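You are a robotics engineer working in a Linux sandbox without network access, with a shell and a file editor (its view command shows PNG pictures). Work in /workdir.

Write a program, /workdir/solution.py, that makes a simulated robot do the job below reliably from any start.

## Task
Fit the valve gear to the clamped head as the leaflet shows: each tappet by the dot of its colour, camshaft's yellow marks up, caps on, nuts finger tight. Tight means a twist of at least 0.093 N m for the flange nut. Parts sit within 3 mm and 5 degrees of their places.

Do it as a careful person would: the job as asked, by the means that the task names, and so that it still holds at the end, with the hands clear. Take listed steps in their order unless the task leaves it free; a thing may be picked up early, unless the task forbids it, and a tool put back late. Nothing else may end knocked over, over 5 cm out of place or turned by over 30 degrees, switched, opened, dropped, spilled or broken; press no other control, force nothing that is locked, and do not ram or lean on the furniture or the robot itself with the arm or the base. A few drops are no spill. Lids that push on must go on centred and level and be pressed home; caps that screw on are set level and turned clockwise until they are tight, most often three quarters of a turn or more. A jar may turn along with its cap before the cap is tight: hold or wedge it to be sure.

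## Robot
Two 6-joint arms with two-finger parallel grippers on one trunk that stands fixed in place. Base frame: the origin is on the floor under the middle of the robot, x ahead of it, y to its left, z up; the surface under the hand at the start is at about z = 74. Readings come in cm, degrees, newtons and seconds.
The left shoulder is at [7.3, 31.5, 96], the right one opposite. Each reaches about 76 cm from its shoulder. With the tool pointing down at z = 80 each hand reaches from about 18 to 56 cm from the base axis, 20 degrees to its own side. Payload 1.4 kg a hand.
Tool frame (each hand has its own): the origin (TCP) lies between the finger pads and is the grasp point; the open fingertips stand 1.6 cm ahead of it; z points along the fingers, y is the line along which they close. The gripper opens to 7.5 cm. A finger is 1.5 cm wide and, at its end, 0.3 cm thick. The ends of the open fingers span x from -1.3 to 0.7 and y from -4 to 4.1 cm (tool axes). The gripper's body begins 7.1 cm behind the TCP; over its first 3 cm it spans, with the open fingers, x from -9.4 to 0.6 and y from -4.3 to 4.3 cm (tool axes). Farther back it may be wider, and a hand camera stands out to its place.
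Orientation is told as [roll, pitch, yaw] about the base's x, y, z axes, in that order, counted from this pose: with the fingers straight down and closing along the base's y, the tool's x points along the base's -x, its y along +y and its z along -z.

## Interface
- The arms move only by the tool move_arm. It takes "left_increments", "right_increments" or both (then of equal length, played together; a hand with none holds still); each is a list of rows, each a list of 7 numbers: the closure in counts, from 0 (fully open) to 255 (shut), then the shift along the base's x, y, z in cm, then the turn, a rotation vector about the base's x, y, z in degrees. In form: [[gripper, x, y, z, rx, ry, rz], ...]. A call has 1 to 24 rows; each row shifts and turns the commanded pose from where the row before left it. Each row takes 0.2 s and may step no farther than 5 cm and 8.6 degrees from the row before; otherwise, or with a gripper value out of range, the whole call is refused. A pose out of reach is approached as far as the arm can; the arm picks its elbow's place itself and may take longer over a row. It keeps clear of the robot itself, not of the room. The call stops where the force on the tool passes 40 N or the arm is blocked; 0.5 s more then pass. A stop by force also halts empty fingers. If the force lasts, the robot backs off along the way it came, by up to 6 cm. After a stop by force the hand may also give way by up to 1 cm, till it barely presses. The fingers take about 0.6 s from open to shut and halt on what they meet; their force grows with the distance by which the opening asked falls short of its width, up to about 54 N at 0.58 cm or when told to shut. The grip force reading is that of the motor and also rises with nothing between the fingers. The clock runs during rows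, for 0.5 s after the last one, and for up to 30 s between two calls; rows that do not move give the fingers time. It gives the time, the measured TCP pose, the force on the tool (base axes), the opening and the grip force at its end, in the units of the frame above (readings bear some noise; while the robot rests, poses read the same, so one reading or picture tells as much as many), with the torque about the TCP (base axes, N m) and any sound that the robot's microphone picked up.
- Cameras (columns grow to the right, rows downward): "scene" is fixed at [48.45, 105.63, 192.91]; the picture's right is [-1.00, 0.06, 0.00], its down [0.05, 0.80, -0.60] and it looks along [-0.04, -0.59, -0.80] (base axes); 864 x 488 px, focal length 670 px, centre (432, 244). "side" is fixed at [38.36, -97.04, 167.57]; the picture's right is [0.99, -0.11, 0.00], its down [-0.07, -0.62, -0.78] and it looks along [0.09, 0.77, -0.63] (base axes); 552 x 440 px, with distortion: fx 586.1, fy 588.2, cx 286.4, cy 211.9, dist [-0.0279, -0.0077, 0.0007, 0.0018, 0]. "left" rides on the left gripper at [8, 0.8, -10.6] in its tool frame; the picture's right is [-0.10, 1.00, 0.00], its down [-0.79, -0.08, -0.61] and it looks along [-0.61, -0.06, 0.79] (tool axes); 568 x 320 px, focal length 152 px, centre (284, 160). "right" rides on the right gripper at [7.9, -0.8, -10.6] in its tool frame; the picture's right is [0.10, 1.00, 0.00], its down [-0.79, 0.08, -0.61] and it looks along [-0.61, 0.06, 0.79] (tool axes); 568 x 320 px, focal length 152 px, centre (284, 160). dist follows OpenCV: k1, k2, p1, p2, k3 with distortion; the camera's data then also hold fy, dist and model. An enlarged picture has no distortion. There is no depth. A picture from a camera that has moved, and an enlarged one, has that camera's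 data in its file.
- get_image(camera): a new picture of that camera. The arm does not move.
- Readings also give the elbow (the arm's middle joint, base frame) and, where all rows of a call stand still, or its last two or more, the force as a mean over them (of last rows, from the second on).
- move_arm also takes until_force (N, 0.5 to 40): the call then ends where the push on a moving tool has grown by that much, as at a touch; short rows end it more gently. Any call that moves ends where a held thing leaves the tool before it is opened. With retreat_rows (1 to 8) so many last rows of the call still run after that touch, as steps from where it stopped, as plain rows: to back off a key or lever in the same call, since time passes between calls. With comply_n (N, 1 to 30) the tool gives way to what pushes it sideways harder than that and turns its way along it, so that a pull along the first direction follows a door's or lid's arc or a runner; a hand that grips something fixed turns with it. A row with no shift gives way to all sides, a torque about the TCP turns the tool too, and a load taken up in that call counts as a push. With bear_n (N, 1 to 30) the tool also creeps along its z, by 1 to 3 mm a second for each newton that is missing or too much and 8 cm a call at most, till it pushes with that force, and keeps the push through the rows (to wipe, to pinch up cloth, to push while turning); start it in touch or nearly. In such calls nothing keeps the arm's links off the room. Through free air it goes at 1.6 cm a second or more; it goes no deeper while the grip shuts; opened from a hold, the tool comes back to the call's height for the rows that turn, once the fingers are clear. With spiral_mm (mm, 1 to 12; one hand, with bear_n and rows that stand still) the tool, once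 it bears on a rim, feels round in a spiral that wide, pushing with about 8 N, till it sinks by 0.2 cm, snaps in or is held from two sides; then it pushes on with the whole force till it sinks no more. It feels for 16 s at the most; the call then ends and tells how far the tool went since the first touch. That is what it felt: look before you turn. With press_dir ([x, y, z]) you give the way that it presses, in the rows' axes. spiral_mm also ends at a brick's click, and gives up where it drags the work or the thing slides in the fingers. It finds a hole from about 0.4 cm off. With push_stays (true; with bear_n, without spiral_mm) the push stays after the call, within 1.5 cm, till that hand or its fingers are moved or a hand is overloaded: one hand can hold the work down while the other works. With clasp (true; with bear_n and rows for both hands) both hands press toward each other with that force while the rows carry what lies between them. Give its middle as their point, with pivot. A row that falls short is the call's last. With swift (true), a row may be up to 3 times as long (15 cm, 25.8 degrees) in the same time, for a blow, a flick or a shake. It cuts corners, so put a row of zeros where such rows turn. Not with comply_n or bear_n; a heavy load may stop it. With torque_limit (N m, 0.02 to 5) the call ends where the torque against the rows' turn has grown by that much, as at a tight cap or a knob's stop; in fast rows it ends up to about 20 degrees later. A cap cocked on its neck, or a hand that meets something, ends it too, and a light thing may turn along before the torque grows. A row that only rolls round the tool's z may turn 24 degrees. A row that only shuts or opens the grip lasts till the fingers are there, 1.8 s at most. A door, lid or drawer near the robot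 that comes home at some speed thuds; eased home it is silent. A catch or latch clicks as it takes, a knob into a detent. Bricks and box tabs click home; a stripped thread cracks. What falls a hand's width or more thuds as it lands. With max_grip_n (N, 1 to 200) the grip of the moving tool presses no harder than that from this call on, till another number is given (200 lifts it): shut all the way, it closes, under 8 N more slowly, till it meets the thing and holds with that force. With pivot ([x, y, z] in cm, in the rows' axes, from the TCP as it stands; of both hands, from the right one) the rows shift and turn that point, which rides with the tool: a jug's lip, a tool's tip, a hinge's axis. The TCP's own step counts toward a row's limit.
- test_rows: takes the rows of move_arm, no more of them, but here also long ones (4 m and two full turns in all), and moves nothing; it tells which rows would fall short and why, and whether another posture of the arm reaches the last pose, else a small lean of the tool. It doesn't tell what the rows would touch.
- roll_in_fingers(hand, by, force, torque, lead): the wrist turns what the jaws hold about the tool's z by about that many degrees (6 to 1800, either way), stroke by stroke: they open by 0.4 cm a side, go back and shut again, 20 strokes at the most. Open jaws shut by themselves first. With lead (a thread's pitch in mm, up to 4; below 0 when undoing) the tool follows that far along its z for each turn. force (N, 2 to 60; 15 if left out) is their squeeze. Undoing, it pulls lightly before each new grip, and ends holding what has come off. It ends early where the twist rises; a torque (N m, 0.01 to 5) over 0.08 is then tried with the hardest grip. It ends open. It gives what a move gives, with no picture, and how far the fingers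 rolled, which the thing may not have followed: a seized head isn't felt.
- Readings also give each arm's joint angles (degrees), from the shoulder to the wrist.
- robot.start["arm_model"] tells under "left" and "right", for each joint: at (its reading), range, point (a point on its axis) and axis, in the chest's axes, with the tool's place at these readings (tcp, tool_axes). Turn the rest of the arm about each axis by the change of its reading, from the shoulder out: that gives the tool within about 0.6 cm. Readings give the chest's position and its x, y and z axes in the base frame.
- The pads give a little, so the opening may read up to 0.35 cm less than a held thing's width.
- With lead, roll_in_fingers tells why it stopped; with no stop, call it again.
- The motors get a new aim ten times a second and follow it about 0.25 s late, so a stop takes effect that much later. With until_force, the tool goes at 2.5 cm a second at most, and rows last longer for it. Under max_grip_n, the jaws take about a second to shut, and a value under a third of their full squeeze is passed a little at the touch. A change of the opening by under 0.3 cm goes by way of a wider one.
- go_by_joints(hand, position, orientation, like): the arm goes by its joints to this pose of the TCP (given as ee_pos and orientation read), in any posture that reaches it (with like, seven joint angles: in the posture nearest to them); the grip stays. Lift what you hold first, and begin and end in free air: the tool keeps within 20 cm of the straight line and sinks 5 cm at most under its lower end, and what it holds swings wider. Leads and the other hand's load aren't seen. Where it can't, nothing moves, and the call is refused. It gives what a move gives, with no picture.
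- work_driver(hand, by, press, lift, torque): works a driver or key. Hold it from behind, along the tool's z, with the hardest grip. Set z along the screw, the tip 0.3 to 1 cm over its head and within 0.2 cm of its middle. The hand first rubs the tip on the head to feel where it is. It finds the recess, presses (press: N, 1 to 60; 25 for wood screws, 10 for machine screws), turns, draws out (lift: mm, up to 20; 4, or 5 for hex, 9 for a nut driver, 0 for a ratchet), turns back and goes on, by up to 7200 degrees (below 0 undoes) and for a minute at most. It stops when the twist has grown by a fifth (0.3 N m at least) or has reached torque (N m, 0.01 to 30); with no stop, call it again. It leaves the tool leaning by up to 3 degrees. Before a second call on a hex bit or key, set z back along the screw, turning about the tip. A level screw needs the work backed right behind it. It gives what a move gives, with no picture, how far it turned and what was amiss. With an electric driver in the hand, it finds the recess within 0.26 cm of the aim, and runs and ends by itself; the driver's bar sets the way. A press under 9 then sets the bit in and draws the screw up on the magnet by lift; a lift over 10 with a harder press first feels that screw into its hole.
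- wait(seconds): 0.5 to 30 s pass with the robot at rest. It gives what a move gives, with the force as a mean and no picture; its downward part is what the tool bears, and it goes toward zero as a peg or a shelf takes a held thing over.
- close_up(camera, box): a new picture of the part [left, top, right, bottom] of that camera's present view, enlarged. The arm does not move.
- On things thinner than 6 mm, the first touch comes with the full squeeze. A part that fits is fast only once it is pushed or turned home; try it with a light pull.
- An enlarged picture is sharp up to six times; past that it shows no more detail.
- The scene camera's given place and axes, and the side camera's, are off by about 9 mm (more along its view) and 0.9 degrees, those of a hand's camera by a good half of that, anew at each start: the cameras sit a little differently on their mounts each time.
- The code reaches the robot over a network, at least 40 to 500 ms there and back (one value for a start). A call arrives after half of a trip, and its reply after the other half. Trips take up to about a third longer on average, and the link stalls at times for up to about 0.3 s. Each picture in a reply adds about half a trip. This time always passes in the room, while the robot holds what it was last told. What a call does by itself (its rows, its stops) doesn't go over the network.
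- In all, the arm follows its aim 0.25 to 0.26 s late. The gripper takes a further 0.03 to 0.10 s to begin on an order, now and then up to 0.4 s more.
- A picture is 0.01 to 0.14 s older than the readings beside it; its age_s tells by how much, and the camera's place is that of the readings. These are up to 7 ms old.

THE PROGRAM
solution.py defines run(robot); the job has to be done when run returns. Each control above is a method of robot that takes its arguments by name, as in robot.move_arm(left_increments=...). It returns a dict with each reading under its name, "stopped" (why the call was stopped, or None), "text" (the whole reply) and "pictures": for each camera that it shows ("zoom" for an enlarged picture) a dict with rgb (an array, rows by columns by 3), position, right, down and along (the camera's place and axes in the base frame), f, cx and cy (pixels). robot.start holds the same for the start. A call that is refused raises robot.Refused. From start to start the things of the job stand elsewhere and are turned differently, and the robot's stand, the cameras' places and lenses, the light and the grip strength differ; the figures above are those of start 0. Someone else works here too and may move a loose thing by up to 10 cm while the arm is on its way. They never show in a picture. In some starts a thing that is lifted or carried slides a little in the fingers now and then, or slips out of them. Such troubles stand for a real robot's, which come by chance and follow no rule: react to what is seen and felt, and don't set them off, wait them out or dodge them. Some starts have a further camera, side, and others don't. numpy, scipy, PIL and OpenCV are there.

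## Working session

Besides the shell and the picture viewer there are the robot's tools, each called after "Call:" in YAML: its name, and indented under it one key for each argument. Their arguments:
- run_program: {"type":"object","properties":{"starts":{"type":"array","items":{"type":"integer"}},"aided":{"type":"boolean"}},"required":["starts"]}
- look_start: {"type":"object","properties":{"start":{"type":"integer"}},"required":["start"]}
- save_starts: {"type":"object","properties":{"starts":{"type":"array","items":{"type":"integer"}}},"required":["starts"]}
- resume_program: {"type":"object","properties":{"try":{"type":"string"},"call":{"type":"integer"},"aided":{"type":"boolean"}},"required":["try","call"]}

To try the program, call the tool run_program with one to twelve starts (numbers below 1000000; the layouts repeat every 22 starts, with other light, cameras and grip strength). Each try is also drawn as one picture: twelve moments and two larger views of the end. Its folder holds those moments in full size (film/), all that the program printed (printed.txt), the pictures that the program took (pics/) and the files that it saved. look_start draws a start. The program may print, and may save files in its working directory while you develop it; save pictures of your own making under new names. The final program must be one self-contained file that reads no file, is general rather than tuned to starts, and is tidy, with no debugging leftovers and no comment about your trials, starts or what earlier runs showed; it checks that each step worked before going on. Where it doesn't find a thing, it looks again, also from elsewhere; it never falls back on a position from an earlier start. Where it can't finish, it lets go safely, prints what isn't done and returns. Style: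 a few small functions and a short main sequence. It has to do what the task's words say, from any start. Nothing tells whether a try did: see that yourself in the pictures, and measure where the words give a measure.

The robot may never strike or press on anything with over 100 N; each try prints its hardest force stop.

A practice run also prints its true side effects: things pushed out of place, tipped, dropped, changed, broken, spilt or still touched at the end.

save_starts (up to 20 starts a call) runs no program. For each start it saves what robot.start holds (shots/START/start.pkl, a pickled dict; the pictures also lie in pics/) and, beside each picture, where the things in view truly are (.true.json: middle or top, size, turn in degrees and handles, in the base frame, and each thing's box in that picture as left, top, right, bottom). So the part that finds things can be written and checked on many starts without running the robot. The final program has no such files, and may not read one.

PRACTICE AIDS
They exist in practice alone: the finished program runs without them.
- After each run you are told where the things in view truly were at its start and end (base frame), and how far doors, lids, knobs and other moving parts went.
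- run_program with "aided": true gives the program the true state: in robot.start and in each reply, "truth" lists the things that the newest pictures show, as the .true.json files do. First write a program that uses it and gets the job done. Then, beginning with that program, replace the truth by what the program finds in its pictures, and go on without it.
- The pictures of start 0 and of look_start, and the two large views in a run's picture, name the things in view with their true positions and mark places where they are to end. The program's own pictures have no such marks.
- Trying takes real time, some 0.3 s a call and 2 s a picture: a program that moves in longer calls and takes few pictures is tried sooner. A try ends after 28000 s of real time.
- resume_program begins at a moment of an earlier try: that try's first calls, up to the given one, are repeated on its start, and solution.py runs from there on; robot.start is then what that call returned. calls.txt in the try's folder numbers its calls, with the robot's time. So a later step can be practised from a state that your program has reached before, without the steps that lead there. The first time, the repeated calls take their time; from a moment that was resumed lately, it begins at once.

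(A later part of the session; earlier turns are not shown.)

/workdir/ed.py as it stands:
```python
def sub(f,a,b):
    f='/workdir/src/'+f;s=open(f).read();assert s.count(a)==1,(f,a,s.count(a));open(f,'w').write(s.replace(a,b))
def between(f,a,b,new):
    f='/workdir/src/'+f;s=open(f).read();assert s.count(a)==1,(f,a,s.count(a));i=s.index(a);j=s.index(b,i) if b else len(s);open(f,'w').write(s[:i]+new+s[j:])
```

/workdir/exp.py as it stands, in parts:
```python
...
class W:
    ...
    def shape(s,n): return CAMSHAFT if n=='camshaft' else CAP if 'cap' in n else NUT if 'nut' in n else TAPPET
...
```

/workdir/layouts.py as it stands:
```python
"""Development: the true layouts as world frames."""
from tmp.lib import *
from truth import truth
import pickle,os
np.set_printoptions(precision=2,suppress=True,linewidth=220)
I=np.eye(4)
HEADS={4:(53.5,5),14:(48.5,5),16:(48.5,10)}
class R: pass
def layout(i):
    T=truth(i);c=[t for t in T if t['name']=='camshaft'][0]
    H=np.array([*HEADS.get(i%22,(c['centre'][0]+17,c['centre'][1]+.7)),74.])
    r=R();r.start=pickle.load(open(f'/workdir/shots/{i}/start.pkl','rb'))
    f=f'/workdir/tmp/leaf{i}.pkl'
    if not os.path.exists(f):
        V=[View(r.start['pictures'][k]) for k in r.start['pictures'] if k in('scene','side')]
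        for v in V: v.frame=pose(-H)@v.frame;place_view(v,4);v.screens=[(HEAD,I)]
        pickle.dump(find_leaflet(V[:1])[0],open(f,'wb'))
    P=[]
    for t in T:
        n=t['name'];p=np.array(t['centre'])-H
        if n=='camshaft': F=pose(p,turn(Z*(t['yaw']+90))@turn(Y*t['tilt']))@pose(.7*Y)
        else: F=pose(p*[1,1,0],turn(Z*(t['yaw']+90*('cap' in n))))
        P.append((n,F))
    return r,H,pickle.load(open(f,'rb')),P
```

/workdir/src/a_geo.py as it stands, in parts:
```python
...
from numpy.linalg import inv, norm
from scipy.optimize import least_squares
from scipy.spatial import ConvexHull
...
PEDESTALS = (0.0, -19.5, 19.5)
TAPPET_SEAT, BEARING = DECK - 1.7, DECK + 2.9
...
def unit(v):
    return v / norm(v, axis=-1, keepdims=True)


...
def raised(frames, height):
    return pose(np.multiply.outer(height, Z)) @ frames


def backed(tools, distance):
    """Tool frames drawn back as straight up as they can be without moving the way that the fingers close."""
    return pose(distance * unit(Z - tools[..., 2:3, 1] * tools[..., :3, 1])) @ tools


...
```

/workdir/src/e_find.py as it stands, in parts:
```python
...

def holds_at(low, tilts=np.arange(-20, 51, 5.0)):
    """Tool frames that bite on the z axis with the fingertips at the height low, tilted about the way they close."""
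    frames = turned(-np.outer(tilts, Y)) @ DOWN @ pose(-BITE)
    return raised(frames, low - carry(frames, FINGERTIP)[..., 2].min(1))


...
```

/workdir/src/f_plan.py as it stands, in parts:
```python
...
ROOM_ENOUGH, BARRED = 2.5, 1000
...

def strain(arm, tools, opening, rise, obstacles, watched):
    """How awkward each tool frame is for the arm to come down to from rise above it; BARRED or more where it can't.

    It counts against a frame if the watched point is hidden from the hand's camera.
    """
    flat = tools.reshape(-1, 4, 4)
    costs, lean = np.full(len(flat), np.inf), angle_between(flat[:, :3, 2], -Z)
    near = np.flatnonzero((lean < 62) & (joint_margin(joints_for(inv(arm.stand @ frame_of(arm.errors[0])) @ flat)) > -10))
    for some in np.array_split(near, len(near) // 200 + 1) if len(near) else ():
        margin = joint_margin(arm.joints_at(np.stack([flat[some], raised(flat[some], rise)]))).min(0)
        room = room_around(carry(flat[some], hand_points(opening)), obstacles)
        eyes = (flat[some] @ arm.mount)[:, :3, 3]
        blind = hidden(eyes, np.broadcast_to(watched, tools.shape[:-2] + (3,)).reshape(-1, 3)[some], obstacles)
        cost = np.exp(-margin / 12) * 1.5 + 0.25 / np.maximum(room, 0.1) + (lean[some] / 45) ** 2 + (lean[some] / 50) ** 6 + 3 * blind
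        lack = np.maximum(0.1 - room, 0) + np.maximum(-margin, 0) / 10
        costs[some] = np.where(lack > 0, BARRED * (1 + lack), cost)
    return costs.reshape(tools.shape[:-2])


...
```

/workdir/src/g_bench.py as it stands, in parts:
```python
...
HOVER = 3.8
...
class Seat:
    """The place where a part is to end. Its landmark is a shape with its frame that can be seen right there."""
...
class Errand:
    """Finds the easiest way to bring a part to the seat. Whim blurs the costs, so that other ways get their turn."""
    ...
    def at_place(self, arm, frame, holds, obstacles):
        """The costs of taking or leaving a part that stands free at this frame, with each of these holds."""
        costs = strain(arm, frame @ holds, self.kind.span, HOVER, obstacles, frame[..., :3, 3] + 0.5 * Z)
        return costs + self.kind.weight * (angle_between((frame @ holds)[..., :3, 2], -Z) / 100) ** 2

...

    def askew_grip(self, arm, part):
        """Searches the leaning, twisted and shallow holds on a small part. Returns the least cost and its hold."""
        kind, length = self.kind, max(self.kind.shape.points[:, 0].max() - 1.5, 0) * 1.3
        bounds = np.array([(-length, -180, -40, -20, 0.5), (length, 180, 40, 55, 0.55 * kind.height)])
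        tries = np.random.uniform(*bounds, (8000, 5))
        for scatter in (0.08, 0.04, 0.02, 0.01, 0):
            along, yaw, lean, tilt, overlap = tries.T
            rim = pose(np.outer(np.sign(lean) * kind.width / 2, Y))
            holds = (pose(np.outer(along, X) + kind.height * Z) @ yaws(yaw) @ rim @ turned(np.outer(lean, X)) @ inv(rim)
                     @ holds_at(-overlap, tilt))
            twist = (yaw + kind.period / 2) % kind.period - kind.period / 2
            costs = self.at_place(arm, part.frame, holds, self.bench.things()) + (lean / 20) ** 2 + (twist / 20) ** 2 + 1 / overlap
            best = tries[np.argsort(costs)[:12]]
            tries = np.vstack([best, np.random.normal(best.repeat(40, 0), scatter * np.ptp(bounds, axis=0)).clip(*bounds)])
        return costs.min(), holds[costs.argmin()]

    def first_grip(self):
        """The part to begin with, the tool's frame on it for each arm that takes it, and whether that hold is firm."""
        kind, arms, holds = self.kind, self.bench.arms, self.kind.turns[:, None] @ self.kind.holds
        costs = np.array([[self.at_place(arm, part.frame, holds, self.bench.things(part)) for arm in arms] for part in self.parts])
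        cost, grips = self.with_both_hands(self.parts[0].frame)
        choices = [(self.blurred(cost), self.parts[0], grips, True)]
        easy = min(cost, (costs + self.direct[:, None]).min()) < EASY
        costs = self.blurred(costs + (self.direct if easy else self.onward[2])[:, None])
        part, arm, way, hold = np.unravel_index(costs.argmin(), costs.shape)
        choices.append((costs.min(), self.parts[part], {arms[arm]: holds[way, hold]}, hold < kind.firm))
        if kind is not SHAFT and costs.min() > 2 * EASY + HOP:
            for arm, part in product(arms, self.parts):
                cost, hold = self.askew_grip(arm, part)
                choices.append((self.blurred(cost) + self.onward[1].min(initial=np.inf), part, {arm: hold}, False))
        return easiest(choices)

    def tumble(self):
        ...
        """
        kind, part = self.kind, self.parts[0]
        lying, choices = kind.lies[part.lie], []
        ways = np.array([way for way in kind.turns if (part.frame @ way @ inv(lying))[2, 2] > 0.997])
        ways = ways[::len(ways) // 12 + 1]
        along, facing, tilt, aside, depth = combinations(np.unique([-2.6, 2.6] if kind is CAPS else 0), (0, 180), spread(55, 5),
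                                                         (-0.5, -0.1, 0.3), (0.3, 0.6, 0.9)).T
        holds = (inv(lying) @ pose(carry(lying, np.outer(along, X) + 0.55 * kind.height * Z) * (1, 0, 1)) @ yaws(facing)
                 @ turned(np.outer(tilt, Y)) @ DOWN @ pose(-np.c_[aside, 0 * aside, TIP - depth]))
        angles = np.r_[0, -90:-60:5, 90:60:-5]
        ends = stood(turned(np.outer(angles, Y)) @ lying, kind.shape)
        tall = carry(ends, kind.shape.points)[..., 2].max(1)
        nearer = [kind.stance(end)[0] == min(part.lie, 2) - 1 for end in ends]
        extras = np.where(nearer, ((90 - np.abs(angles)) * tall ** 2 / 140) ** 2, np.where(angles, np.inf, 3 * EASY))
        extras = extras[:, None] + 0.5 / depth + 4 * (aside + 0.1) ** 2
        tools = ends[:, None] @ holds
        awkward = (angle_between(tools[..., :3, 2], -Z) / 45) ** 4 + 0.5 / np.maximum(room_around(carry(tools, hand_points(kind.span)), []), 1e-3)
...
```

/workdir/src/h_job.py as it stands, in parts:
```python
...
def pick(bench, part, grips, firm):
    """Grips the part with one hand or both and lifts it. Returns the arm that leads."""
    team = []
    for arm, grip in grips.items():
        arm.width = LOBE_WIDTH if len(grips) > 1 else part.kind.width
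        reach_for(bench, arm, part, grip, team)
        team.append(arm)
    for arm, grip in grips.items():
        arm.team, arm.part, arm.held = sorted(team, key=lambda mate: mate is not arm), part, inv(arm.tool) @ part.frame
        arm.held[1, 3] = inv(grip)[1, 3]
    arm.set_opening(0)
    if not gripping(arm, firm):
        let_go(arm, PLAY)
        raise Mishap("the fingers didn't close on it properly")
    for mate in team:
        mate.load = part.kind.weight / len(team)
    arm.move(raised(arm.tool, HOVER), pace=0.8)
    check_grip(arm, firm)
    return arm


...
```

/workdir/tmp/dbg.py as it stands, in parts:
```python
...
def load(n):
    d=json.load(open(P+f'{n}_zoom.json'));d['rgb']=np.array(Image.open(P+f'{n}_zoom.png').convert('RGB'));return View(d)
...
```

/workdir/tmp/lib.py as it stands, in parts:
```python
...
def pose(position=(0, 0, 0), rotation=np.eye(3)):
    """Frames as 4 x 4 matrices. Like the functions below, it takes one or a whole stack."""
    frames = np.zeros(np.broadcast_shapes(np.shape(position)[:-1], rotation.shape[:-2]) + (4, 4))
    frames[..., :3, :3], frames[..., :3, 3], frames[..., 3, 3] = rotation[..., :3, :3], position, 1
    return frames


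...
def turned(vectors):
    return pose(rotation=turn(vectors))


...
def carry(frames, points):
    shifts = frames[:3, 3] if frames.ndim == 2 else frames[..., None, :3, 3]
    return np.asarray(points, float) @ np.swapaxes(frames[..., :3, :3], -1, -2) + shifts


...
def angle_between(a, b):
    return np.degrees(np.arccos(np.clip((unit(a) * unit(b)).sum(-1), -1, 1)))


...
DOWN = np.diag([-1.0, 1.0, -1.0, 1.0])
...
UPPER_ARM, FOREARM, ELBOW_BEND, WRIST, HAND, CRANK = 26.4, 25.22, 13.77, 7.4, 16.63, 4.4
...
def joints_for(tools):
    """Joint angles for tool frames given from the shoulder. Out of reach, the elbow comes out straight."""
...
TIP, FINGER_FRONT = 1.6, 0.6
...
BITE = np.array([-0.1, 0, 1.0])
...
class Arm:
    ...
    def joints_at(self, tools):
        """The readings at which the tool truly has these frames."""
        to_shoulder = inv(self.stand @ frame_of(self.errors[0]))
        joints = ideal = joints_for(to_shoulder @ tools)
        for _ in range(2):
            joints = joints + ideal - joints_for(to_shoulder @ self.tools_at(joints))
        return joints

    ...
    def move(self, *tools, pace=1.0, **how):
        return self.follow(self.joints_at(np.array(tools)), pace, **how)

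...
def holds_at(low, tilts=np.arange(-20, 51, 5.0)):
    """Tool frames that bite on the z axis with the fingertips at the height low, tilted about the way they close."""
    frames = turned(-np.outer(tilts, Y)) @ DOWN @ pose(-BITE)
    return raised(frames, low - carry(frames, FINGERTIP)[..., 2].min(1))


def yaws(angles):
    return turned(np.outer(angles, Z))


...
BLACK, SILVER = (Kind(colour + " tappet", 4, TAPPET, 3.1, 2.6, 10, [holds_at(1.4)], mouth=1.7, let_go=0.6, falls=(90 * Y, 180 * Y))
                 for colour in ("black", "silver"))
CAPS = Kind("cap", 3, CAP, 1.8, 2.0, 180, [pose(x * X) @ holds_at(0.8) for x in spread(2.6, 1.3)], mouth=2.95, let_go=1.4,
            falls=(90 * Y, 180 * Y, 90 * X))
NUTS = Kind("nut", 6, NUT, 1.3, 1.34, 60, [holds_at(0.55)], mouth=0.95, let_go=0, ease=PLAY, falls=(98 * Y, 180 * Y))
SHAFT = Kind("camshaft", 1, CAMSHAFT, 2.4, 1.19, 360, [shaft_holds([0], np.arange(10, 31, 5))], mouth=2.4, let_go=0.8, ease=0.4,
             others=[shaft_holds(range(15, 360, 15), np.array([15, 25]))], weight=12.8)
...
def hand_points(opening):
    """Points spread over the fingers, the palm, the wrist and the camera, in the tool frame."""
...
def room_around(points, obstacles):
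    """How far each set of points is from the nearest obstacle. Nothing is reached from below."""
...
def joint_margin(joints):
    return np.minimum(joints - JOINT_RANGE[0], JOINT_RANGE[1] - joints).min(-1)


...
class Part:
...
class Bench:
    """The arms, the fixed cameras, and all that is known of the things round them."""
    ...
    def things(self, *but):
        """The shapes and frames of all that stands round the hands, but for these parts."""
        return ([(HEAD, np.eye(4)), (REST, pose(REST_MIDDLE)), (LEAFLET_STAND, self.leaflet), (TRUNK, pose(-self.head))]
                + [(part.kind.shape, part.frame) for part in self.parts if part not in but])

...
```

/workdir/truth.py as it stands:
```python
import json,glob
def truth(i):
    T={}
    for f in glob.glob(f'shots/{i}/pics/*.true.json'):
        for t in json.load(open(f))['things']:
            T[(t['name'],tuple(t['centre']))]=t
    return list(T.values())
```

View /workdir/tmp/m.png

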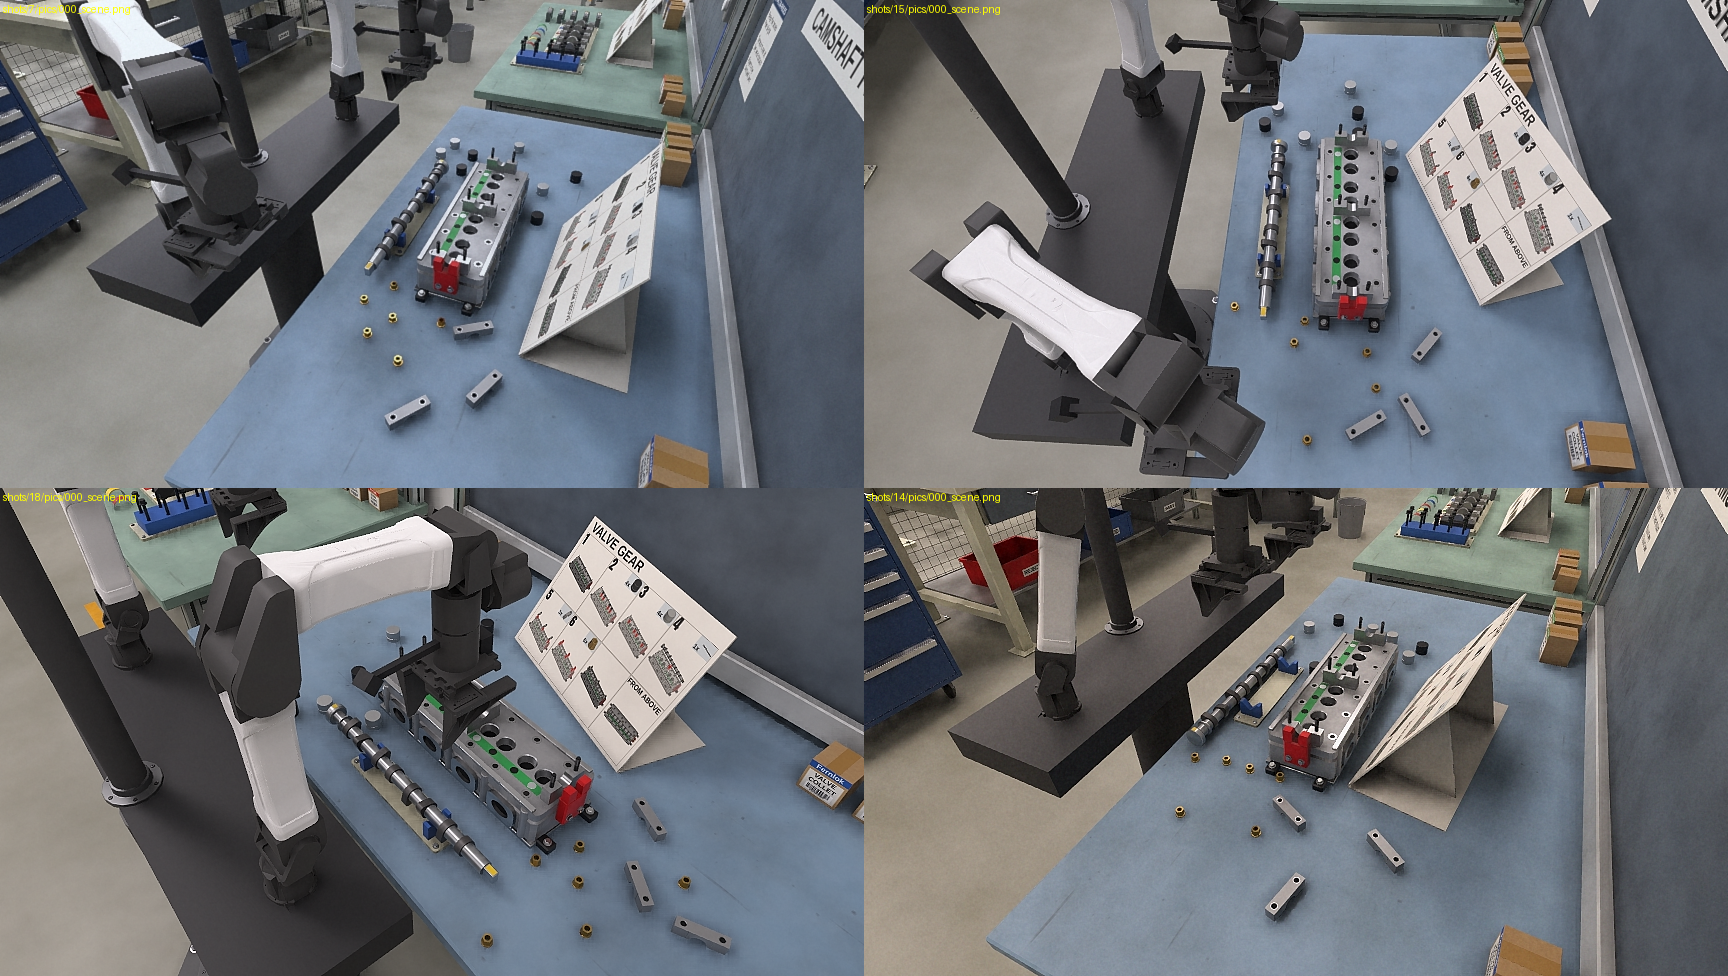

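```bash
cd /workdir; cat > tmp/hard.py <<'E'
import sys;sys.path.insert(0,'/workdir')
from layouts import *
import tmp.lib as lib
KN={'black tappet':BLACK,'silver tappet':SILVER,'camshaft':SHAFT,'camshaft cap':CAPS,'flange nut':NUTS}
from scipy.optimize import differential_evolution
for i,xy in ((7,(12,12)),(15,(10,16)),(18,(26,27)),(14,(-3,-24))):
    r,H,L,P=layout(i);b=Bench(r);b.head=H;b.leaflet=L
    for a in b.arms: a.stand=pose(-H)@a.stand
    n,F=min(P,key=lambda p:norm(p[1][:2,3]-xy));kind=KN[n];part=Part(kind,F)
    obs=b.things()
    for arm in b.arms[:1] if i!=14 else b.arms:
      for play in (1.4,0.7):
        def holds(x):
            aside,yaw,lean,tilt,overlap=x
            rim=pose(np.outer(np.sign(lean)*kind.width/2,Y))
            return pose(kind.height*Z)@yaws(yaw)@rim@turned(np.outer(lean,X))@inv(rim)@pose(np.outer(aside,X))@holds_at(-overlap,tilt)
        def terms(x):
            T=F@holds(x);j=joints_for(inv(arm.stand)@T)
            return T,j,joint_margin(j),room_around(carry(T,hand_points(kind.width+play)),obs)
        def cost(x):
            T,j,m,room=terms(x)
            return -np.minimum(m/10,room-.1)
        res=differential_evolution(cost,[(-.5,.5),(-180,180),(-45,45),(-40,75),(.4,.55*kind.height)],vectorized=True,updating='deferred',popsize=60,maxiter=60,seed=1,polish=False)
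        T,j,m,room=terms(res.x[:,None])
        print(i,F[:2,3],arm.side,play,res.x,'lean %.0f'%angle_between(T[0,:3,2],-Z),'j',j[0].round(),m,room,flush=True)
E
python3 tmp/hard.py
```

```text
7 [11.9 11.8] left 1.4 [ -0.48 -59.64  -0.72  26.39   0.4 ] lean 26 j [-13.  79.  25.  50.   2.  -6.] [1.78] [0.26]
7 [11.9 11.8] left 0.7 [ -0.5  -58.56  -0.67  26.38   0.4 ] lean 26 j [-13.  79.  25.  50.   3.  -7.] [1.67] [0.26]
15 [10.1 16.1] left 1.4 [  0.5   69.89 -10.04  21.84   0.42] lean 24 j [-6. 79. 24. 54. -8. -6.] [0.88] [0.18]
15 [10.1 16.1] left 0.7 [ 0.5  69.69 -9.72 21.91  0.41] lean 24 j [-6. 79. 24. 54. -8. -6.] [1.01] [0.19]
18 [25.9 26.7] left 1.4 [  -0.05 -178.78  -17.74   20.47    1.2 ] lean 27 j [-15.  87.  14.  82. -27.  52.] [-9.23] [0.86]
18 [25.9 26.7] left 0.7 [  -0.49 -162.81   31.62   48.69    0.4 ] lean 56 j [-19.  83.  34.   7.  -8.  45.] [10.81] [1.19]
14 [ -2.7 -23.9] left 1.4 [   0.3  -117.9    -7.2   -10.03    0.69] lean 12 j [-53.  88.  14.  91.  -1.  34.] [-9.23] [-0.09]
14 [ -2.7 -23.9] left 0.7 [   0.5  -100.22   30.62   26.21    0.4 ] lean 39 j [-59.  85.  22.  39.  22.  24.] [-0.69] [0.03]
14 [ -2.7 -23.9] right 1.4 [   0.5  -110.02  -14.38   -6.85    0.71] lean 16 j [ 7. 59. 70. 66.  5. 85.] [18.96] [0.34]
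14 [ -2.7 -23.9] right 0.7 [ -0.5   75.2  -28.18  42.92   0.41] lean 50 j [  -0.   38.  118.   13.   49. -114.] [1.43] [0.24]
```

```bash
cd /workdir; cat > tmp/hard2.py <<'E'
import sys;sys.path.insert(0,'/workdir')
from layouts import *
KN={'black tappet':BLACK,'silver tappet':SILVER,'camshaft':SHAFT,'camshaft cap':CAPS,'flange nut':NUTS}
for i,xy,side,x in ((7,(12,12),0,[ -0.48,-59.64,-0.72,26.39,0.4]),(15,(10,16),0,[0.5,69.89,-10.04,21.84,0.42]),(18,(26,27),0,[-0.49,-162.81,31.62,48.69,0.4]),(14,(-3,-24),1,[0.5,-110.02,-14.38,-6.85,0.71])):
    r,H,L,P=layout(i);b=Bench(r);b.head=H;b.leaflet=L
    n,F=min(P,key=lambda p:norm(p[1][:2,3]-xy));kind=KN[n]
    aside,yaw,lean,tilt,overlap=np.array(x)[:,None]
    rim=pose(np.outer(np.sign(lean)*kind.width/2,Y))
    T=(F@pose(kind.height*Z)@yaws(yaw)@rim@turned(np.outer(lean,X))@inv(rim)@pose(np.outer(aside,X))@holds_at(-overlap,tilt))[0]
    p=hand_points(kind.span);w=carry(T,p);room=room_around(w[:,None],b.things())
    print(i,'tool x',T[:3,0],'z',T[:3,2])
    for k in np.argsort(room)[:7]: print('   ',p[k],w[k],room[k].round(2))
E
python3 tmp/hard2.py; python3 - <<'E'
import sys;sys.path.insert(0,'/workdir')
import pickle,cv2
s=pickle.load(open('/workdir/shots/14/start.pkl','rb'))
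im=s['pictures']['scene']['rgb'][130:330,380:560]
cv2.imwrite('/workdir/tmp/m.png',cv2.resize(im,None,fx=4,fy=4,interpolation=cv2.INTER_CUBIC)[...,::-1])
E
```

```text
7 tool x [-0.89  0.1  -0.44] z [ 0.44 -0.06 -0.9 ]
    [ 10.8   2.6 -10.4] [-3.   16.23  8.36] 0.26
    [ 0.8  -2.35 -5.9 ] [ 7.31 10.05  8.84] 0.26
    [ 0.8 -4.7 -5.9] [7.04 7.71 8.87] 0.27
    [ 0.6  -4.29 -3.8 ] [8.19 7.97 7.07] 0.29
    [ 10.8   0.  -10.4] [-3.3  13.64  8.4 ] 0.3
    [ 10.8  -2.6 -10.4] [-3.6  11.06  8.43] 0.33
    [ 0.6  -5.05 -4.6 ] [7.75 7.26 7.8 ] 0.45
15 tool x [-0.93 -0.01 -0.37] z [ 0.36 -0.18 -0.91]
    [ 0.8   2.35 -5.9 ] [ 7.39 19.67  8.29] 0.19
    [ 0.6  -2.25 -3.8 ] [ 8.09 14.77  7.24] 0.19
    [ 10.8   2.6 -10.4] [-3.54 20.59  8.69] 0.19
    [ 0.8  0.  -5.9] [ 7.26 17.36  8.7 ] 0.21
    [  8.9   2.6 -10.4] [-1.77 20.62  9.39] 0.22
    [  7.1   2.6 -10.4] [-0.09 20.64 10.05] 0.25
    [ 0.6   2.25 -4.6 ] [ 8.04 19.34  7.19] 0.34
18 tool x [-0.07  0.77 -0.64] z [ 0.72 -0.4  -0.56]
    [ 0.6  -2.54  1.6 ] [24.21 26.09  0.12] 0.46
    [ 0.6  -2.25  1.6 ] [24.41 26.23  0.27] 1.07
    [ 10.8  -2.6 -10.4] [14.76 38.69  0.3 ] 1.22
    [ 0.6  -2.63  1.1 ] [23.79 26.24  0.35] 1.4
    [ 0.15 -2.54  1.6 ] [24.25 25.74  0.4 ] 1.61
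    [ 0.6  -2.25  1.1 ] [24.05 26.43  0.55] 2.19
    [ 0.15 -2.25  1.6 ] [24.44 25.89  0.55] 2.22
14 tool x [-0.18  0.98  0.12] z [-0.27  0.07 -0.96]
    [-0.75  1.64  1.6 ] [ -1.12 -24.66   0.08] 0.33
    [0.6  1.64 1.6 ] [ -1.35 -23.34   0.24] 0.34
    [ 0.6   3.39 -3.8 ] [  1.74 -23.34   5.  ] 0.34
    [ 0.6  -1.35  1.6 ] [ -4.19 -23.94   0.98] 0.34
    [0.6  1.73 1.1 ] [ -1.14 -23.36   0.7 ] 0.36
    [0.6  1.81 0.6 ] [ -0.92 -23.37   1.16] 0.37
    [ 0.6   4.15 -4.6 ] [  2.67 -23.24   5.58] 0.37
```

View /workdir/tmp/m.png

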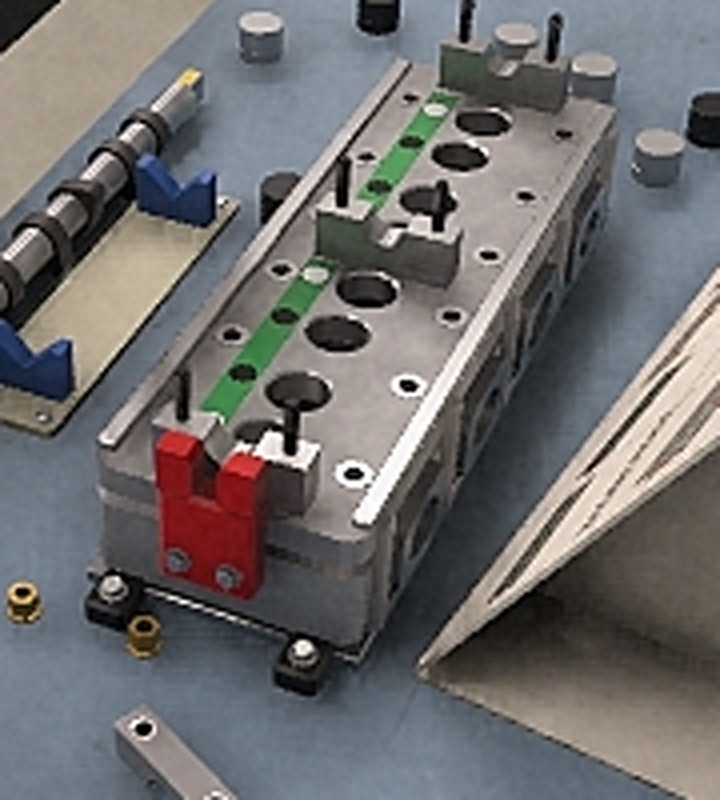

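```bash
cd /workdir; python3 - <<'E'
from ed import *
sub('a_geo.py','''    """Tool frames drawn back as straight up as they can be without moving the way that the fingers close."""
    return pose(distance * unit(Z - tools[..., 2:3, 1] * tools[..., :3, 1])) @ tools''','''    """Tool frames drawn up and a little back along the fingers, without moving the way that these close."""
    return pose(distance * unit(Z - tools[..., 2:3, 1] * tools[..., :3, 1] - 0.3 * tools[..., :3, 2])) @ tools''')
sub('a_geo.py','from scipy.optimize import least_squares','from scipy.optimize import differential_evolution, least_squares')
sub('f_plan.py','def strain(arm, tools, opening, rise, obstacles, watched):','def strain(arm, tools, opening, rise, obstacles, watched, lift=raised):')
sub('f_plan.py','raised(flat[some], rise)','lift(flat[some], rise)')
sub('f_plan.py','(lean < 62)','(lean < 64)')
sub('g_bench.py','frame[..., :3, 3] + 0.5 * Z)','frame[..., :3, 3] + 0.5 * Z, backed)')
between('g_bench.py','    def askew_grip','    def first_grip','''    def askew_grip(self, arm, part):
        """Searches the leaning, twisted and shallow holds on a small part. Returns the least cost and its hold."""
        kind, length = self.kind, max(self.kind.shape.points[:, 0].max() - 1.5, 0) * 1.3 + 0.5

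        def holds(along, yaw, lean, tilt, overlap):
            rim = pose(np.outer(np.sign(lean) * kind.width / 2, Y))
            return (pose(kind.height * Z) @ yaws(yaw) @ rim @ turned(np.outer(lean, X)) @ inv(rim) @ pose(np.outer(along, X))
                    @ holds_at(-overlap, tilt))

        def costs(tries):
            _, yaw, lean, _, overlap = tries
            twist = (yaw + kind.period / 2) % kind.period - kind.period / 2
            strains = np.minimum(self.at_place(arm, part.frame, holds(*tries), self.bench.things()), 4 * BARRED)
            wrists = carry(inv(arm.stand) @ part.frame @ holds(*tries), [(-CRANK, 0, -HAND - WRIST)])[:, 0]
            return strains * (1 + (strains >= BARRED) * norm(wrists, axis=1) / 30) + (lean / 20) ** 2 + (twist / 20) ** 2 + 1 / overlap ** 2

        bounds = [(-length, length), (-180, 180), (-40, 40), (-25, 60), (0.4, 0.55 * kind.height)]
        best = differential_evolution(costs, bounds, maxiter=50, popsize=40, vectorized=True, updating="deferred", polish=False)
        return best.fun, holds(*best.x[:, None])[0]

''')
sub('h_job.py','arm.move(raised(arm.tool, HOVER), pace=0.8)\n    check_grip','arm.move((raised if firm else backed)(arm.tool, HOVER), pace=0.8)\n    check_grip')
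E
python3 -c "import dev;dev.load()"; cat > tmp/hard3.py <<'E'
import sys;sys.path.insert(0,'/workdir')
from layouts import *
import time
KN={'black tappet':BLACK,'silver tappet':SILVER,'camshaft':SHAFT,'camshaft cap':CAPS,'flange nut':NUTS}
for i,xy,side in ((7,(12,12),0),(29,(12,12),0),(15,(10,16),0),(37,(10,16),0),(18,(26,27),0),(14,(-3,-24),1),(36,(-3,-24),1),(10,(20,-40),1))[int(sys.argv[1])::2]:
    r,H,L,P=layout(i);b=Bench(r);b.head=H;b.leaflet=L
    for a in b.arms: a.stand=pose(-H)@a.stand
    n,F=min(P,key=lambda p:norm(p[1][:2,3]-xy));kind=KN[n];p=Part(kind,F);b.parts=[p]
    if kind is NUTS:
        for k,f in [(SHAFT,pose(BEARING*Z))]+[(CAPS,pose((0,y,BEARING))) for y in PEDESTALS]: b.parts.append(Part(k,f));b.parts[-1].fitted=True
    e=Errand(b,Seat(kind,(0,0,6.4)),0);arm=b.arms[side]
    for k in range(4):
        t=time.time();c,h=e.askew_grip(arm,p);T=F@h
        print(i,H,F[:2,3],'cost %.1f'%c,'tip',carry(inv(F)@T,[(0.6,-1.55,1.6),(0.6,1.55,1.6),(-.75,-1.55,1.6),(-.75,1.55,1.6)])[:,2],'lean %.0f'%angle_between(T[:3,2],-Z),arm.joints_at(T).round(),'room %.2f'%room_around(carry(T,hand_points(kind.span)),b.things()),'%.1fs'%(time.time()-t),flush=True)
E
python3 tmp/hard3.py 0 > tmp/p1.txt & python3 tmp/hard3.py 1 > tmp/p2.txt; wait; cat tmp/p1.txt tmp/p2.txt
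```

```text
7 [53.5  5.  74. ] [11.9 11.8] cost 10.2 tip [2.06 2.03 2.66 2.63] lean 26 [-13.  78.  27.  49.   2.  -6.] room 0.13 3.2s
7 [53.5  5.  74. ] [11.9 11.8] cost 10.3 tip [2.09 2.06 2.69 2.66] lean 26 [-13.  78.  26.  49.   3.  -7.] room 0.15 2.8s
7 [53.5  5.  74. ] [11.9 11.8] cost 10.1 tip [2.05 2.   2.64 2.6 ] lean 26 [-13.  78.  27.  49.   1.  -5.] room 0.12 2.7s
7 [53.5  5.  74. ] [11.9 11.8] cost 10.1 tip [2.07 2.04 2.67 2.64] lean 26 [-13.  78.  27.  49.   2.  -5.] room 0.14 2.6s
15 [53.5  5.  74. ] [10.1 16.1] cost 8.8 tip [1.94 1.94 2.48 2.48] lean 23 [ -9.  77.  28.  52.   4. -10.] room 0.14 3.4s
15 [53.5  5.  74. ] [10.1 16.1] cost 8.6 tip [1.86 1.36 2.37 1.88] lean 24 [-6. 78. 28. 51. -8. -5.] room 0.13 4.4s
15 [53.5  5.  74. ] [10.1 16.1] cost 8.6 tip [1.88 1.37 2.39 1.88] lean 24 [-6. 78. 27. 52. -8. -5.] room 0.14 3.6s
15 [53.5  5.  74. ] [10.1 16.1] cost 8.5 tip [1.88 1.39 2.4  1.91] lean 25 [-6. 77. 30. 50. -8. -5.] room 0.13 4.0s
18 [ 48.5 -20.   74. ] [25.9 26.7] cost 7.1 tip [1.81 1.8  2.92 2.92] lean 56 [-18.  87.  23.  14.  -2.   1.] room 0.45 1.9s
18 [ 48.5 -20.   74. ] [25.9 26.7] cost 9.5 tip [1.98 0.73 2.93 1.69] lean 55 [-19.  88.  23.  15.   6. -34.] room 0.19 2.0s
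18 [ 48.5 -20.   74. ] [25.9 26.7] cost 9.5 tip [0.78 2.   1.74 2.96] lean 55 [-19.  88.  23.  15.  -6.  33.] room 0.21 1.8s
18 [ 48.5 -20.   74. ] [25.9 26.7] cost 9.7 tip [1.96 0.68 2.91 1.63] lean 55 [-19.  88.  23.  15.   7. -35.] room 0.16 2.1sTraceback (most recent call last):
  File "/workdir/tmp/hard3.py", line 13, in <module>
    t=time.time();c,h=e.askew_grip(arm,p);T=F@h
                      ~~~~~~~~~~~~^^^^^^^
  File "/workdir/tmp/lib.py", line 1332, in askew_grip
    best = differential_evolution(costs, bounds, maxiter=50, popsize=40, vectorized=True, updating="deferred", polish=False)
    return fun(*args, **kwargs)
    ret = solver.solve()
    self._calculate_population_energies(
    ~~~~~~~~~~~~~~~~~~~~~~~~~~~~~~~~~~~^
        self.population[self.feasible]))
        ^^^^^^^^^^^^^^^^^^^^^^^^^^^^^^^
    self._mapwrapper(self.func, parameters_pop[0:S])
    ~~~~~~~~~~~~~~~~^^^^^^^^^^^^^^^^^^^^^^^^^^^^^^^^
    return self._mapfunc(func, iterable)
           ~~~~~~~~~~~~~^^^^^^^^^^^^^^^^
    return np.atleast_1d(func(x.T))
                         ~~~~^^^^^
    return self.f(x, *self.args)
           ~~~~~~^^^^^^^^^^^^^^^
  File "/workdir/tmp/lib.py", line 1327, in costs
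    strains = np.minimum(self.at_place(arm, part.frame, holds(*tries), self.bench.things()), 4 * BARRED)
                         ~~~~~~~~~~~~~^^^^^^^^^^^^^^^^^^^^^^^^^^^^^^^^^^^^^^^^^^^^^^^^^^^^^
  File "/workdir/tmp/lib.py", line 1269, in at_place
    costs = strain(arm, frame @ holds, self.kind.span, HOVER, obstacles, frame[..., :3, 3] + 0.5 * Z, backed)
  File "/workdir/tmp/lib.py", line 970, in strain
    room = room_around(carry(flat[some], hand_points(opening)), obstacles)
  File "/workdir/tmp/lib.py", line 935, in room_around
    boxes = [carry(frame, corners) for corners, _ in shape.pieces]
             ~~~~~^^^^^^^^^^^^^^^^
  File "/workdir/tmp/lib.py", line 83, in carry
    shifts = frames[:3, 3] if frames.ndim == 2 else frames[..., None, :3, 3]
                                                    ~~~~~~^^^^^^^^^^^^^^^^^^
IndexError: too many indices for array: array is 1-dimensional, but 2 were indexed
Traceback (most recent call last):
  File "/workdir/tmp/hard3.py", line 13, in <module>
    t=time.time();c,h=e.askew_grip(arm,p);T=F@h
                      ~~~~~~~~~~~~^^^^^^^
  File "/workdir/tmp/lib.py", line 1332, in askew_grip
    best = differential_evolution(costs, bounds, maxiter=50, popsize=40, vectorized=True, updating="deferred", polish=False)
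  File "/workdir/tmp/lib.py", line 1327, in costs
    strains = np.minimum(self.at_place(arm, part.frame, holds(*tries), self.bench.things()), 4 * BARRED)
                         ~~~~~~~~~~~~~^^^^^^^^^^^^^^^^^^^^^^^^^^^^^^^^^^^^^^^^^^^^^^^^^^^^^
  File "/workdir/tmp/lib.py", line 1269, in at_place
    costs = strain(arm, frame @ holds, self.kind.span, HOVER, obstacles, frame[..., :3, 3] + 0.5 * Z, backed)
  File "/workdir/tmp/lib.py", line 970, in strain
    room = room_around(carry(flat[some], hand_points(opening)), obstacles)
  File "/workdir/tmp/lib.py", line 935, in room_around
    boxes = [carry(frame, corners) for corners, _ in shape.pieces]
             ~~~~~^^^^^^^^^^^^^^^^
  File "/workdir/tmp/lib.py", line 83, in carry
    shifts = frames[:3, 3] if frames.ndim == 2 else frames[..., None, :3, 3]
                                                    ~~~~~~^^^^^^^^^^^^^^^^^^
IndexError: too many indices for array: array is 1-dimensional, but 2 were indexed
```

```bash
cd /workdir; sed -i "s#leaf{i}.pkl#leaf{i%22}.pkl#" layouts.py; python3 - <<'E'
from ed import *
sub('e_find.py','''def holds_at(low, tilts=np.arange(-20, 51, 5.0)):
    """Tool frames that bite on the z axis with the fingertips at the height low, tilted about the way they close."""
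    frames = turned(-np.outer(tilts, Y)) @ DOWN @ pose(-BITE)
''','''def pinches(tilts, aside, depth):
    """Tool frames, tilted about the way the fingers close, whose x is aside at the origin and whose tips go past it by depth."""
    return turned(-np.outer(tilts, Y)) @ DOWN @ pose(np.outer(depth - TIP, Z) - np.outer(aside, X))


def holds_at(low, tilts=np.arange(-20, 51, 5.0)):
    """Tool frames that bite on the z axis with the fingertips at the height low."""
    frames = pinches(tilts, BITE[0], TIP - BITE[2])
''')
sub('g_bench.py','''                 @ turned(np.outer(tilt, Y)) @ DOWN @ pose(-np.c_[aside, 0 * aside, TIP - depth]))''','''                 @ pinches(tilt, aside, depth))''')
sub('g_bench.py','''max(self.kind.shape.points[:, 0].max() - 1.5, 0) * 1.3 + 0.5''','''3.3 if self.kind is CAPS else 0.1''')
sub('g_bench.py','def holds(along, yaw, lean, tilt, overlap):','def holds(yaw, lean, overlap, along, tilt, aside):')
sub('g_bench.py','''@ inv(rim) @ pose(np.outer(along, X))
                    @ holds_at(-overlap, tilt))''','''@ inv(rim)
                    @ pose(np.outer(along, X) - np.outer(overlap, Z)) @ pinches(tilt, aside, 0))''')
sub('g_bench.py','_, yaw, lean, _, overlap = tries','yaw, lean, overlap = tries[:3]')
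sub('g_bench.py','[(-length, length), (-180, 180), (-40, 40), (-25, 60), (0.4, 0.55 * kind.height)]','[(-180, 180), (-40, 40), (0.3, 0.55 * kind.height), (-length, length), (-25, 60), (-0.45, 0.4)]')
sub('g_bench.py','maxiter=50, popsize=40','maxiter=60, popsize=35')
E
python3 -c "import dev;dev.load()"; python3 tmp/hard3.py 0 > tmp/p1.txt 2>&1 & python3 tmp/hard3.py 1 > tmp/p2.txt 2>&1; wait; cat tmp/p1.txt tmp/p2.txt | tail -40
```

```text
7 [53.5  5.  74. ] [11.9 11.8] cost 3068.0 tip [2.   2.01 2.62 2.62] lean 27 [-13.  78.  26.  49.   1.  -1.] room -0.00 8.5s
7 [53.5  5.  74. ] [11.9 11.8] cost 3064.5 tip [2.   1.99 2.61 2.6 ] lean 27 [-13.  78.  26.  49.   0.  -1.] room 0.00 7.6s
7 [53.5  5.  74. ] [11.9 11.8] cost 3171.3 tip [2.22 1.36 2.71 1.85] lean 27 [ -9.  80.  24.  50.  -5. -27.] room -0.04 8.2s
7 [53.5  5.  74. ] [11.9 11.8] cost 3170.4 tip [2.1  2.09 2.72 2.71] lean 27 [-13.  78.  26.  48.   0.  -1.] room -0.04 8.2s
15 [53.5  5.  74. ] [10.1 16.1] cost 14.0 tip [2.14 1.67 2.64 2.17] lean 24 [-6. 77. 28. 52. -7. -6.] room 0.10 10.9s
15 [53.5  5.  74. ] [10.1 16.1] cost 14.1 tip [2.14 1.66 2.64 2.16] lean 24 [-6. 77. 27. 53. -7. -6.] room 0.10 10.3s
15 [53.5  5.  74. ] [10.1 16.1] cost 14.2 tip [2.14 1.68 2.64 2.18] lean 24 [-6. 77. 27. 53. -7. -5.] room 0.10 10.6s
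15 [53.5  5.  74. ] [10.1 16.1] cost 13.9 tip [2.14 1.66 2.64 2.16] lean 23 [-6. 77. 28. 53. -7. -6.] room 0.10 10.1s
18 [ 48.5 -20.   74. ] [25.9 26.7] cost 11.1 tip [1.97 1.97 3.1  3.1 ] lean 57 [-19.  87.  23.  13.   1.  -0.] room 0.28 4.7s
18 [ 48.5 -20.   74. ] [25.9 26.7] cost 11.1 tip [1.94 1.94 3.06 3.06] lean 56 [-19.  87.  23.  13.   0.  -0.] room 0.26 5.2s
18 [ 48.5 -20.   74. ] [25.9 26.7] cost 16.0 tip [0.8  2.13 1.75 3.08] lean 55 [-19.  88.  23.  14.  -9.  38.] room 0.13 5.6s
18 [ 48.5 -20.   74. ] [25.9 26.7] cost 17.2 tip [0.78 2.14 1.72 3.08] lean 55 [-19.  88.  24.  14.  -8.  38.] room 0.11 5.8s
36 [48.5  5.  74. ] [ -2.7 -23.9] cost 2.8 tip [0.65 0.64 0.33 0.32] lean 14 [ 3. 48. 94. 41. 14. 84.] room 0.41 7.8s
36 [48.5  5.  74. ] [ -2.7 -23.9] cost 2.8 tip [0.62 0.66 0.33 0.37] lean 13 [ 3. 46. 95. 39. 13. 85.] room 0.40 6.8s
36 [48.5  5.  74. ] [ -2.7 -23.9] cost 2.8 tip [0.65 0.64 0.33 0.32] lean 14 [ 3. 48. 94. 41. 14. 84.] room 0.41 4.7s
36 [48.5  5.  74. ] [ -2.7 -23.9] cost 2.8 tip [0.64 0.65 0.35 0.35] lean 13 [ 3. 47. 94. 40. 13. 85.] room 0.40 3.8s
29 [53.5  5.  74. ] [11.9 11.8] cost 3123.2 tip [2.22 1.39 2.71 1.88] lean 27 [ -9.  80.  24.  50.  -5. -27.] room -0.02 8.2s
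29 [53.5  5.  74. ] [11.9 11.8] cost 3115.2 tip [2.21 1.35 2.69 1.84] lean 27 [ -9.  80.  23.  50.  -5. -26.] room -0.02 7.8s
29 [53.5  5.  74. ] [11.9 11.8] cost 3127.8 tip [2.21 1.36 2.7  1.85] lean 27 [ -9.  80.  23.  50.  -5. -27.] room -0.02 8.2s
29 [53.5  5.  74. ] [11.9 11.8] cost 3107.8 tip [2.23 1.36 2.71 1.84] lean 27 [ -9.  80.  23.  50.  -6. -27.] room -0.01 7.8s
37 [53.5  5.  74. ] [10.1 16.1] cost 18.3 tip [2.22 2.22 2.74 2.74] lean 23 [-9. 76. 28. 53.  4. -9.] room 0.10 10.8s
37 [53.5  5.  74. ] [10.1 16.1] cost 14.1 tip [2.15 1.68 2.64 2.18] lean 24 [-6. 77. 28. 53. -7. -6.] room 0.10 10.6s
37 [53.5  5.  74. ] [10.1 16.1] cost 13.9 tip [2.14 1.66 2.64 2.16] lean 24 [-6. 77. 28. 52. -7. -6.] room 0.10 10.4s
37 [53.5  5.  74. ] [10.1 16.1] cost 2793.1 tip [2.22 2.21 2.74 2.73] lean 23 [ -9.  76.  28.  53.   4. -10.] room 0.10 10.2s
14 [48.5  5.  74. ] [ -2.7 -23.9] cost 2.8 tip [0.65 0.64 0.35 0.34] lean 13 [ 3. 47. 94. 40. 13. 85.] room 0.40 8.6s
14 [48.5  5.  74. ] [ -2.7 -23.9] cost 2.8 tip [0.63 0.66 0.32 0.35] lean 13 [ 3. 47. 95. 39. 13. 85.] room 0.41 7.7s
14 [48.5  5.  74. ] [ -2.7 -23.9] cost 2.8 tip [0.67 0.61 0.36 0.3 ] lean 13 [ 3. 48. 93. 42. 13. 84.] room 0.40 8.2s
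14 [48.5  5.  74. ] [ -2.7 -23.9] cost 2.8 tip [0.61 0.66 0.35 0.39] lean 11 [ 4. 46. 96. 38. 11. 86.] room 0.39 8.8s
10 [58.5  0.  74. ] [ 14.1 -45.2] cost 5.0 tip [0.19 1.18 1.02 2.01] lean 44 [ -7.  79.  34.  29. -24.  55.] room 0.28 1.9s
10 [58.5  0.  74. ] [ 14.1 -45.2] cost 5.1 tip [0.19 1.2  1.02 2.04] lean 44 [ -7.  79.  35.  27. -24.  55.] room 0.29 1.8s
10 [58.5  0.  74. ] [ 14.1 -45.2] cost 5.0 tip [0.2  1.22 1.02 2.04] lean 44 [ -7.  79.  35.  28. -23.  55.] room 0.31 2.2s
10 [58.5  0.  74. ] [ 14.1 -45.2] cost 5.0 tip [0.18 1.19 1.01 2.02] lean 44 [ -7.  78.  36.  27. -23.  54.] room 0.28 2.1s
```

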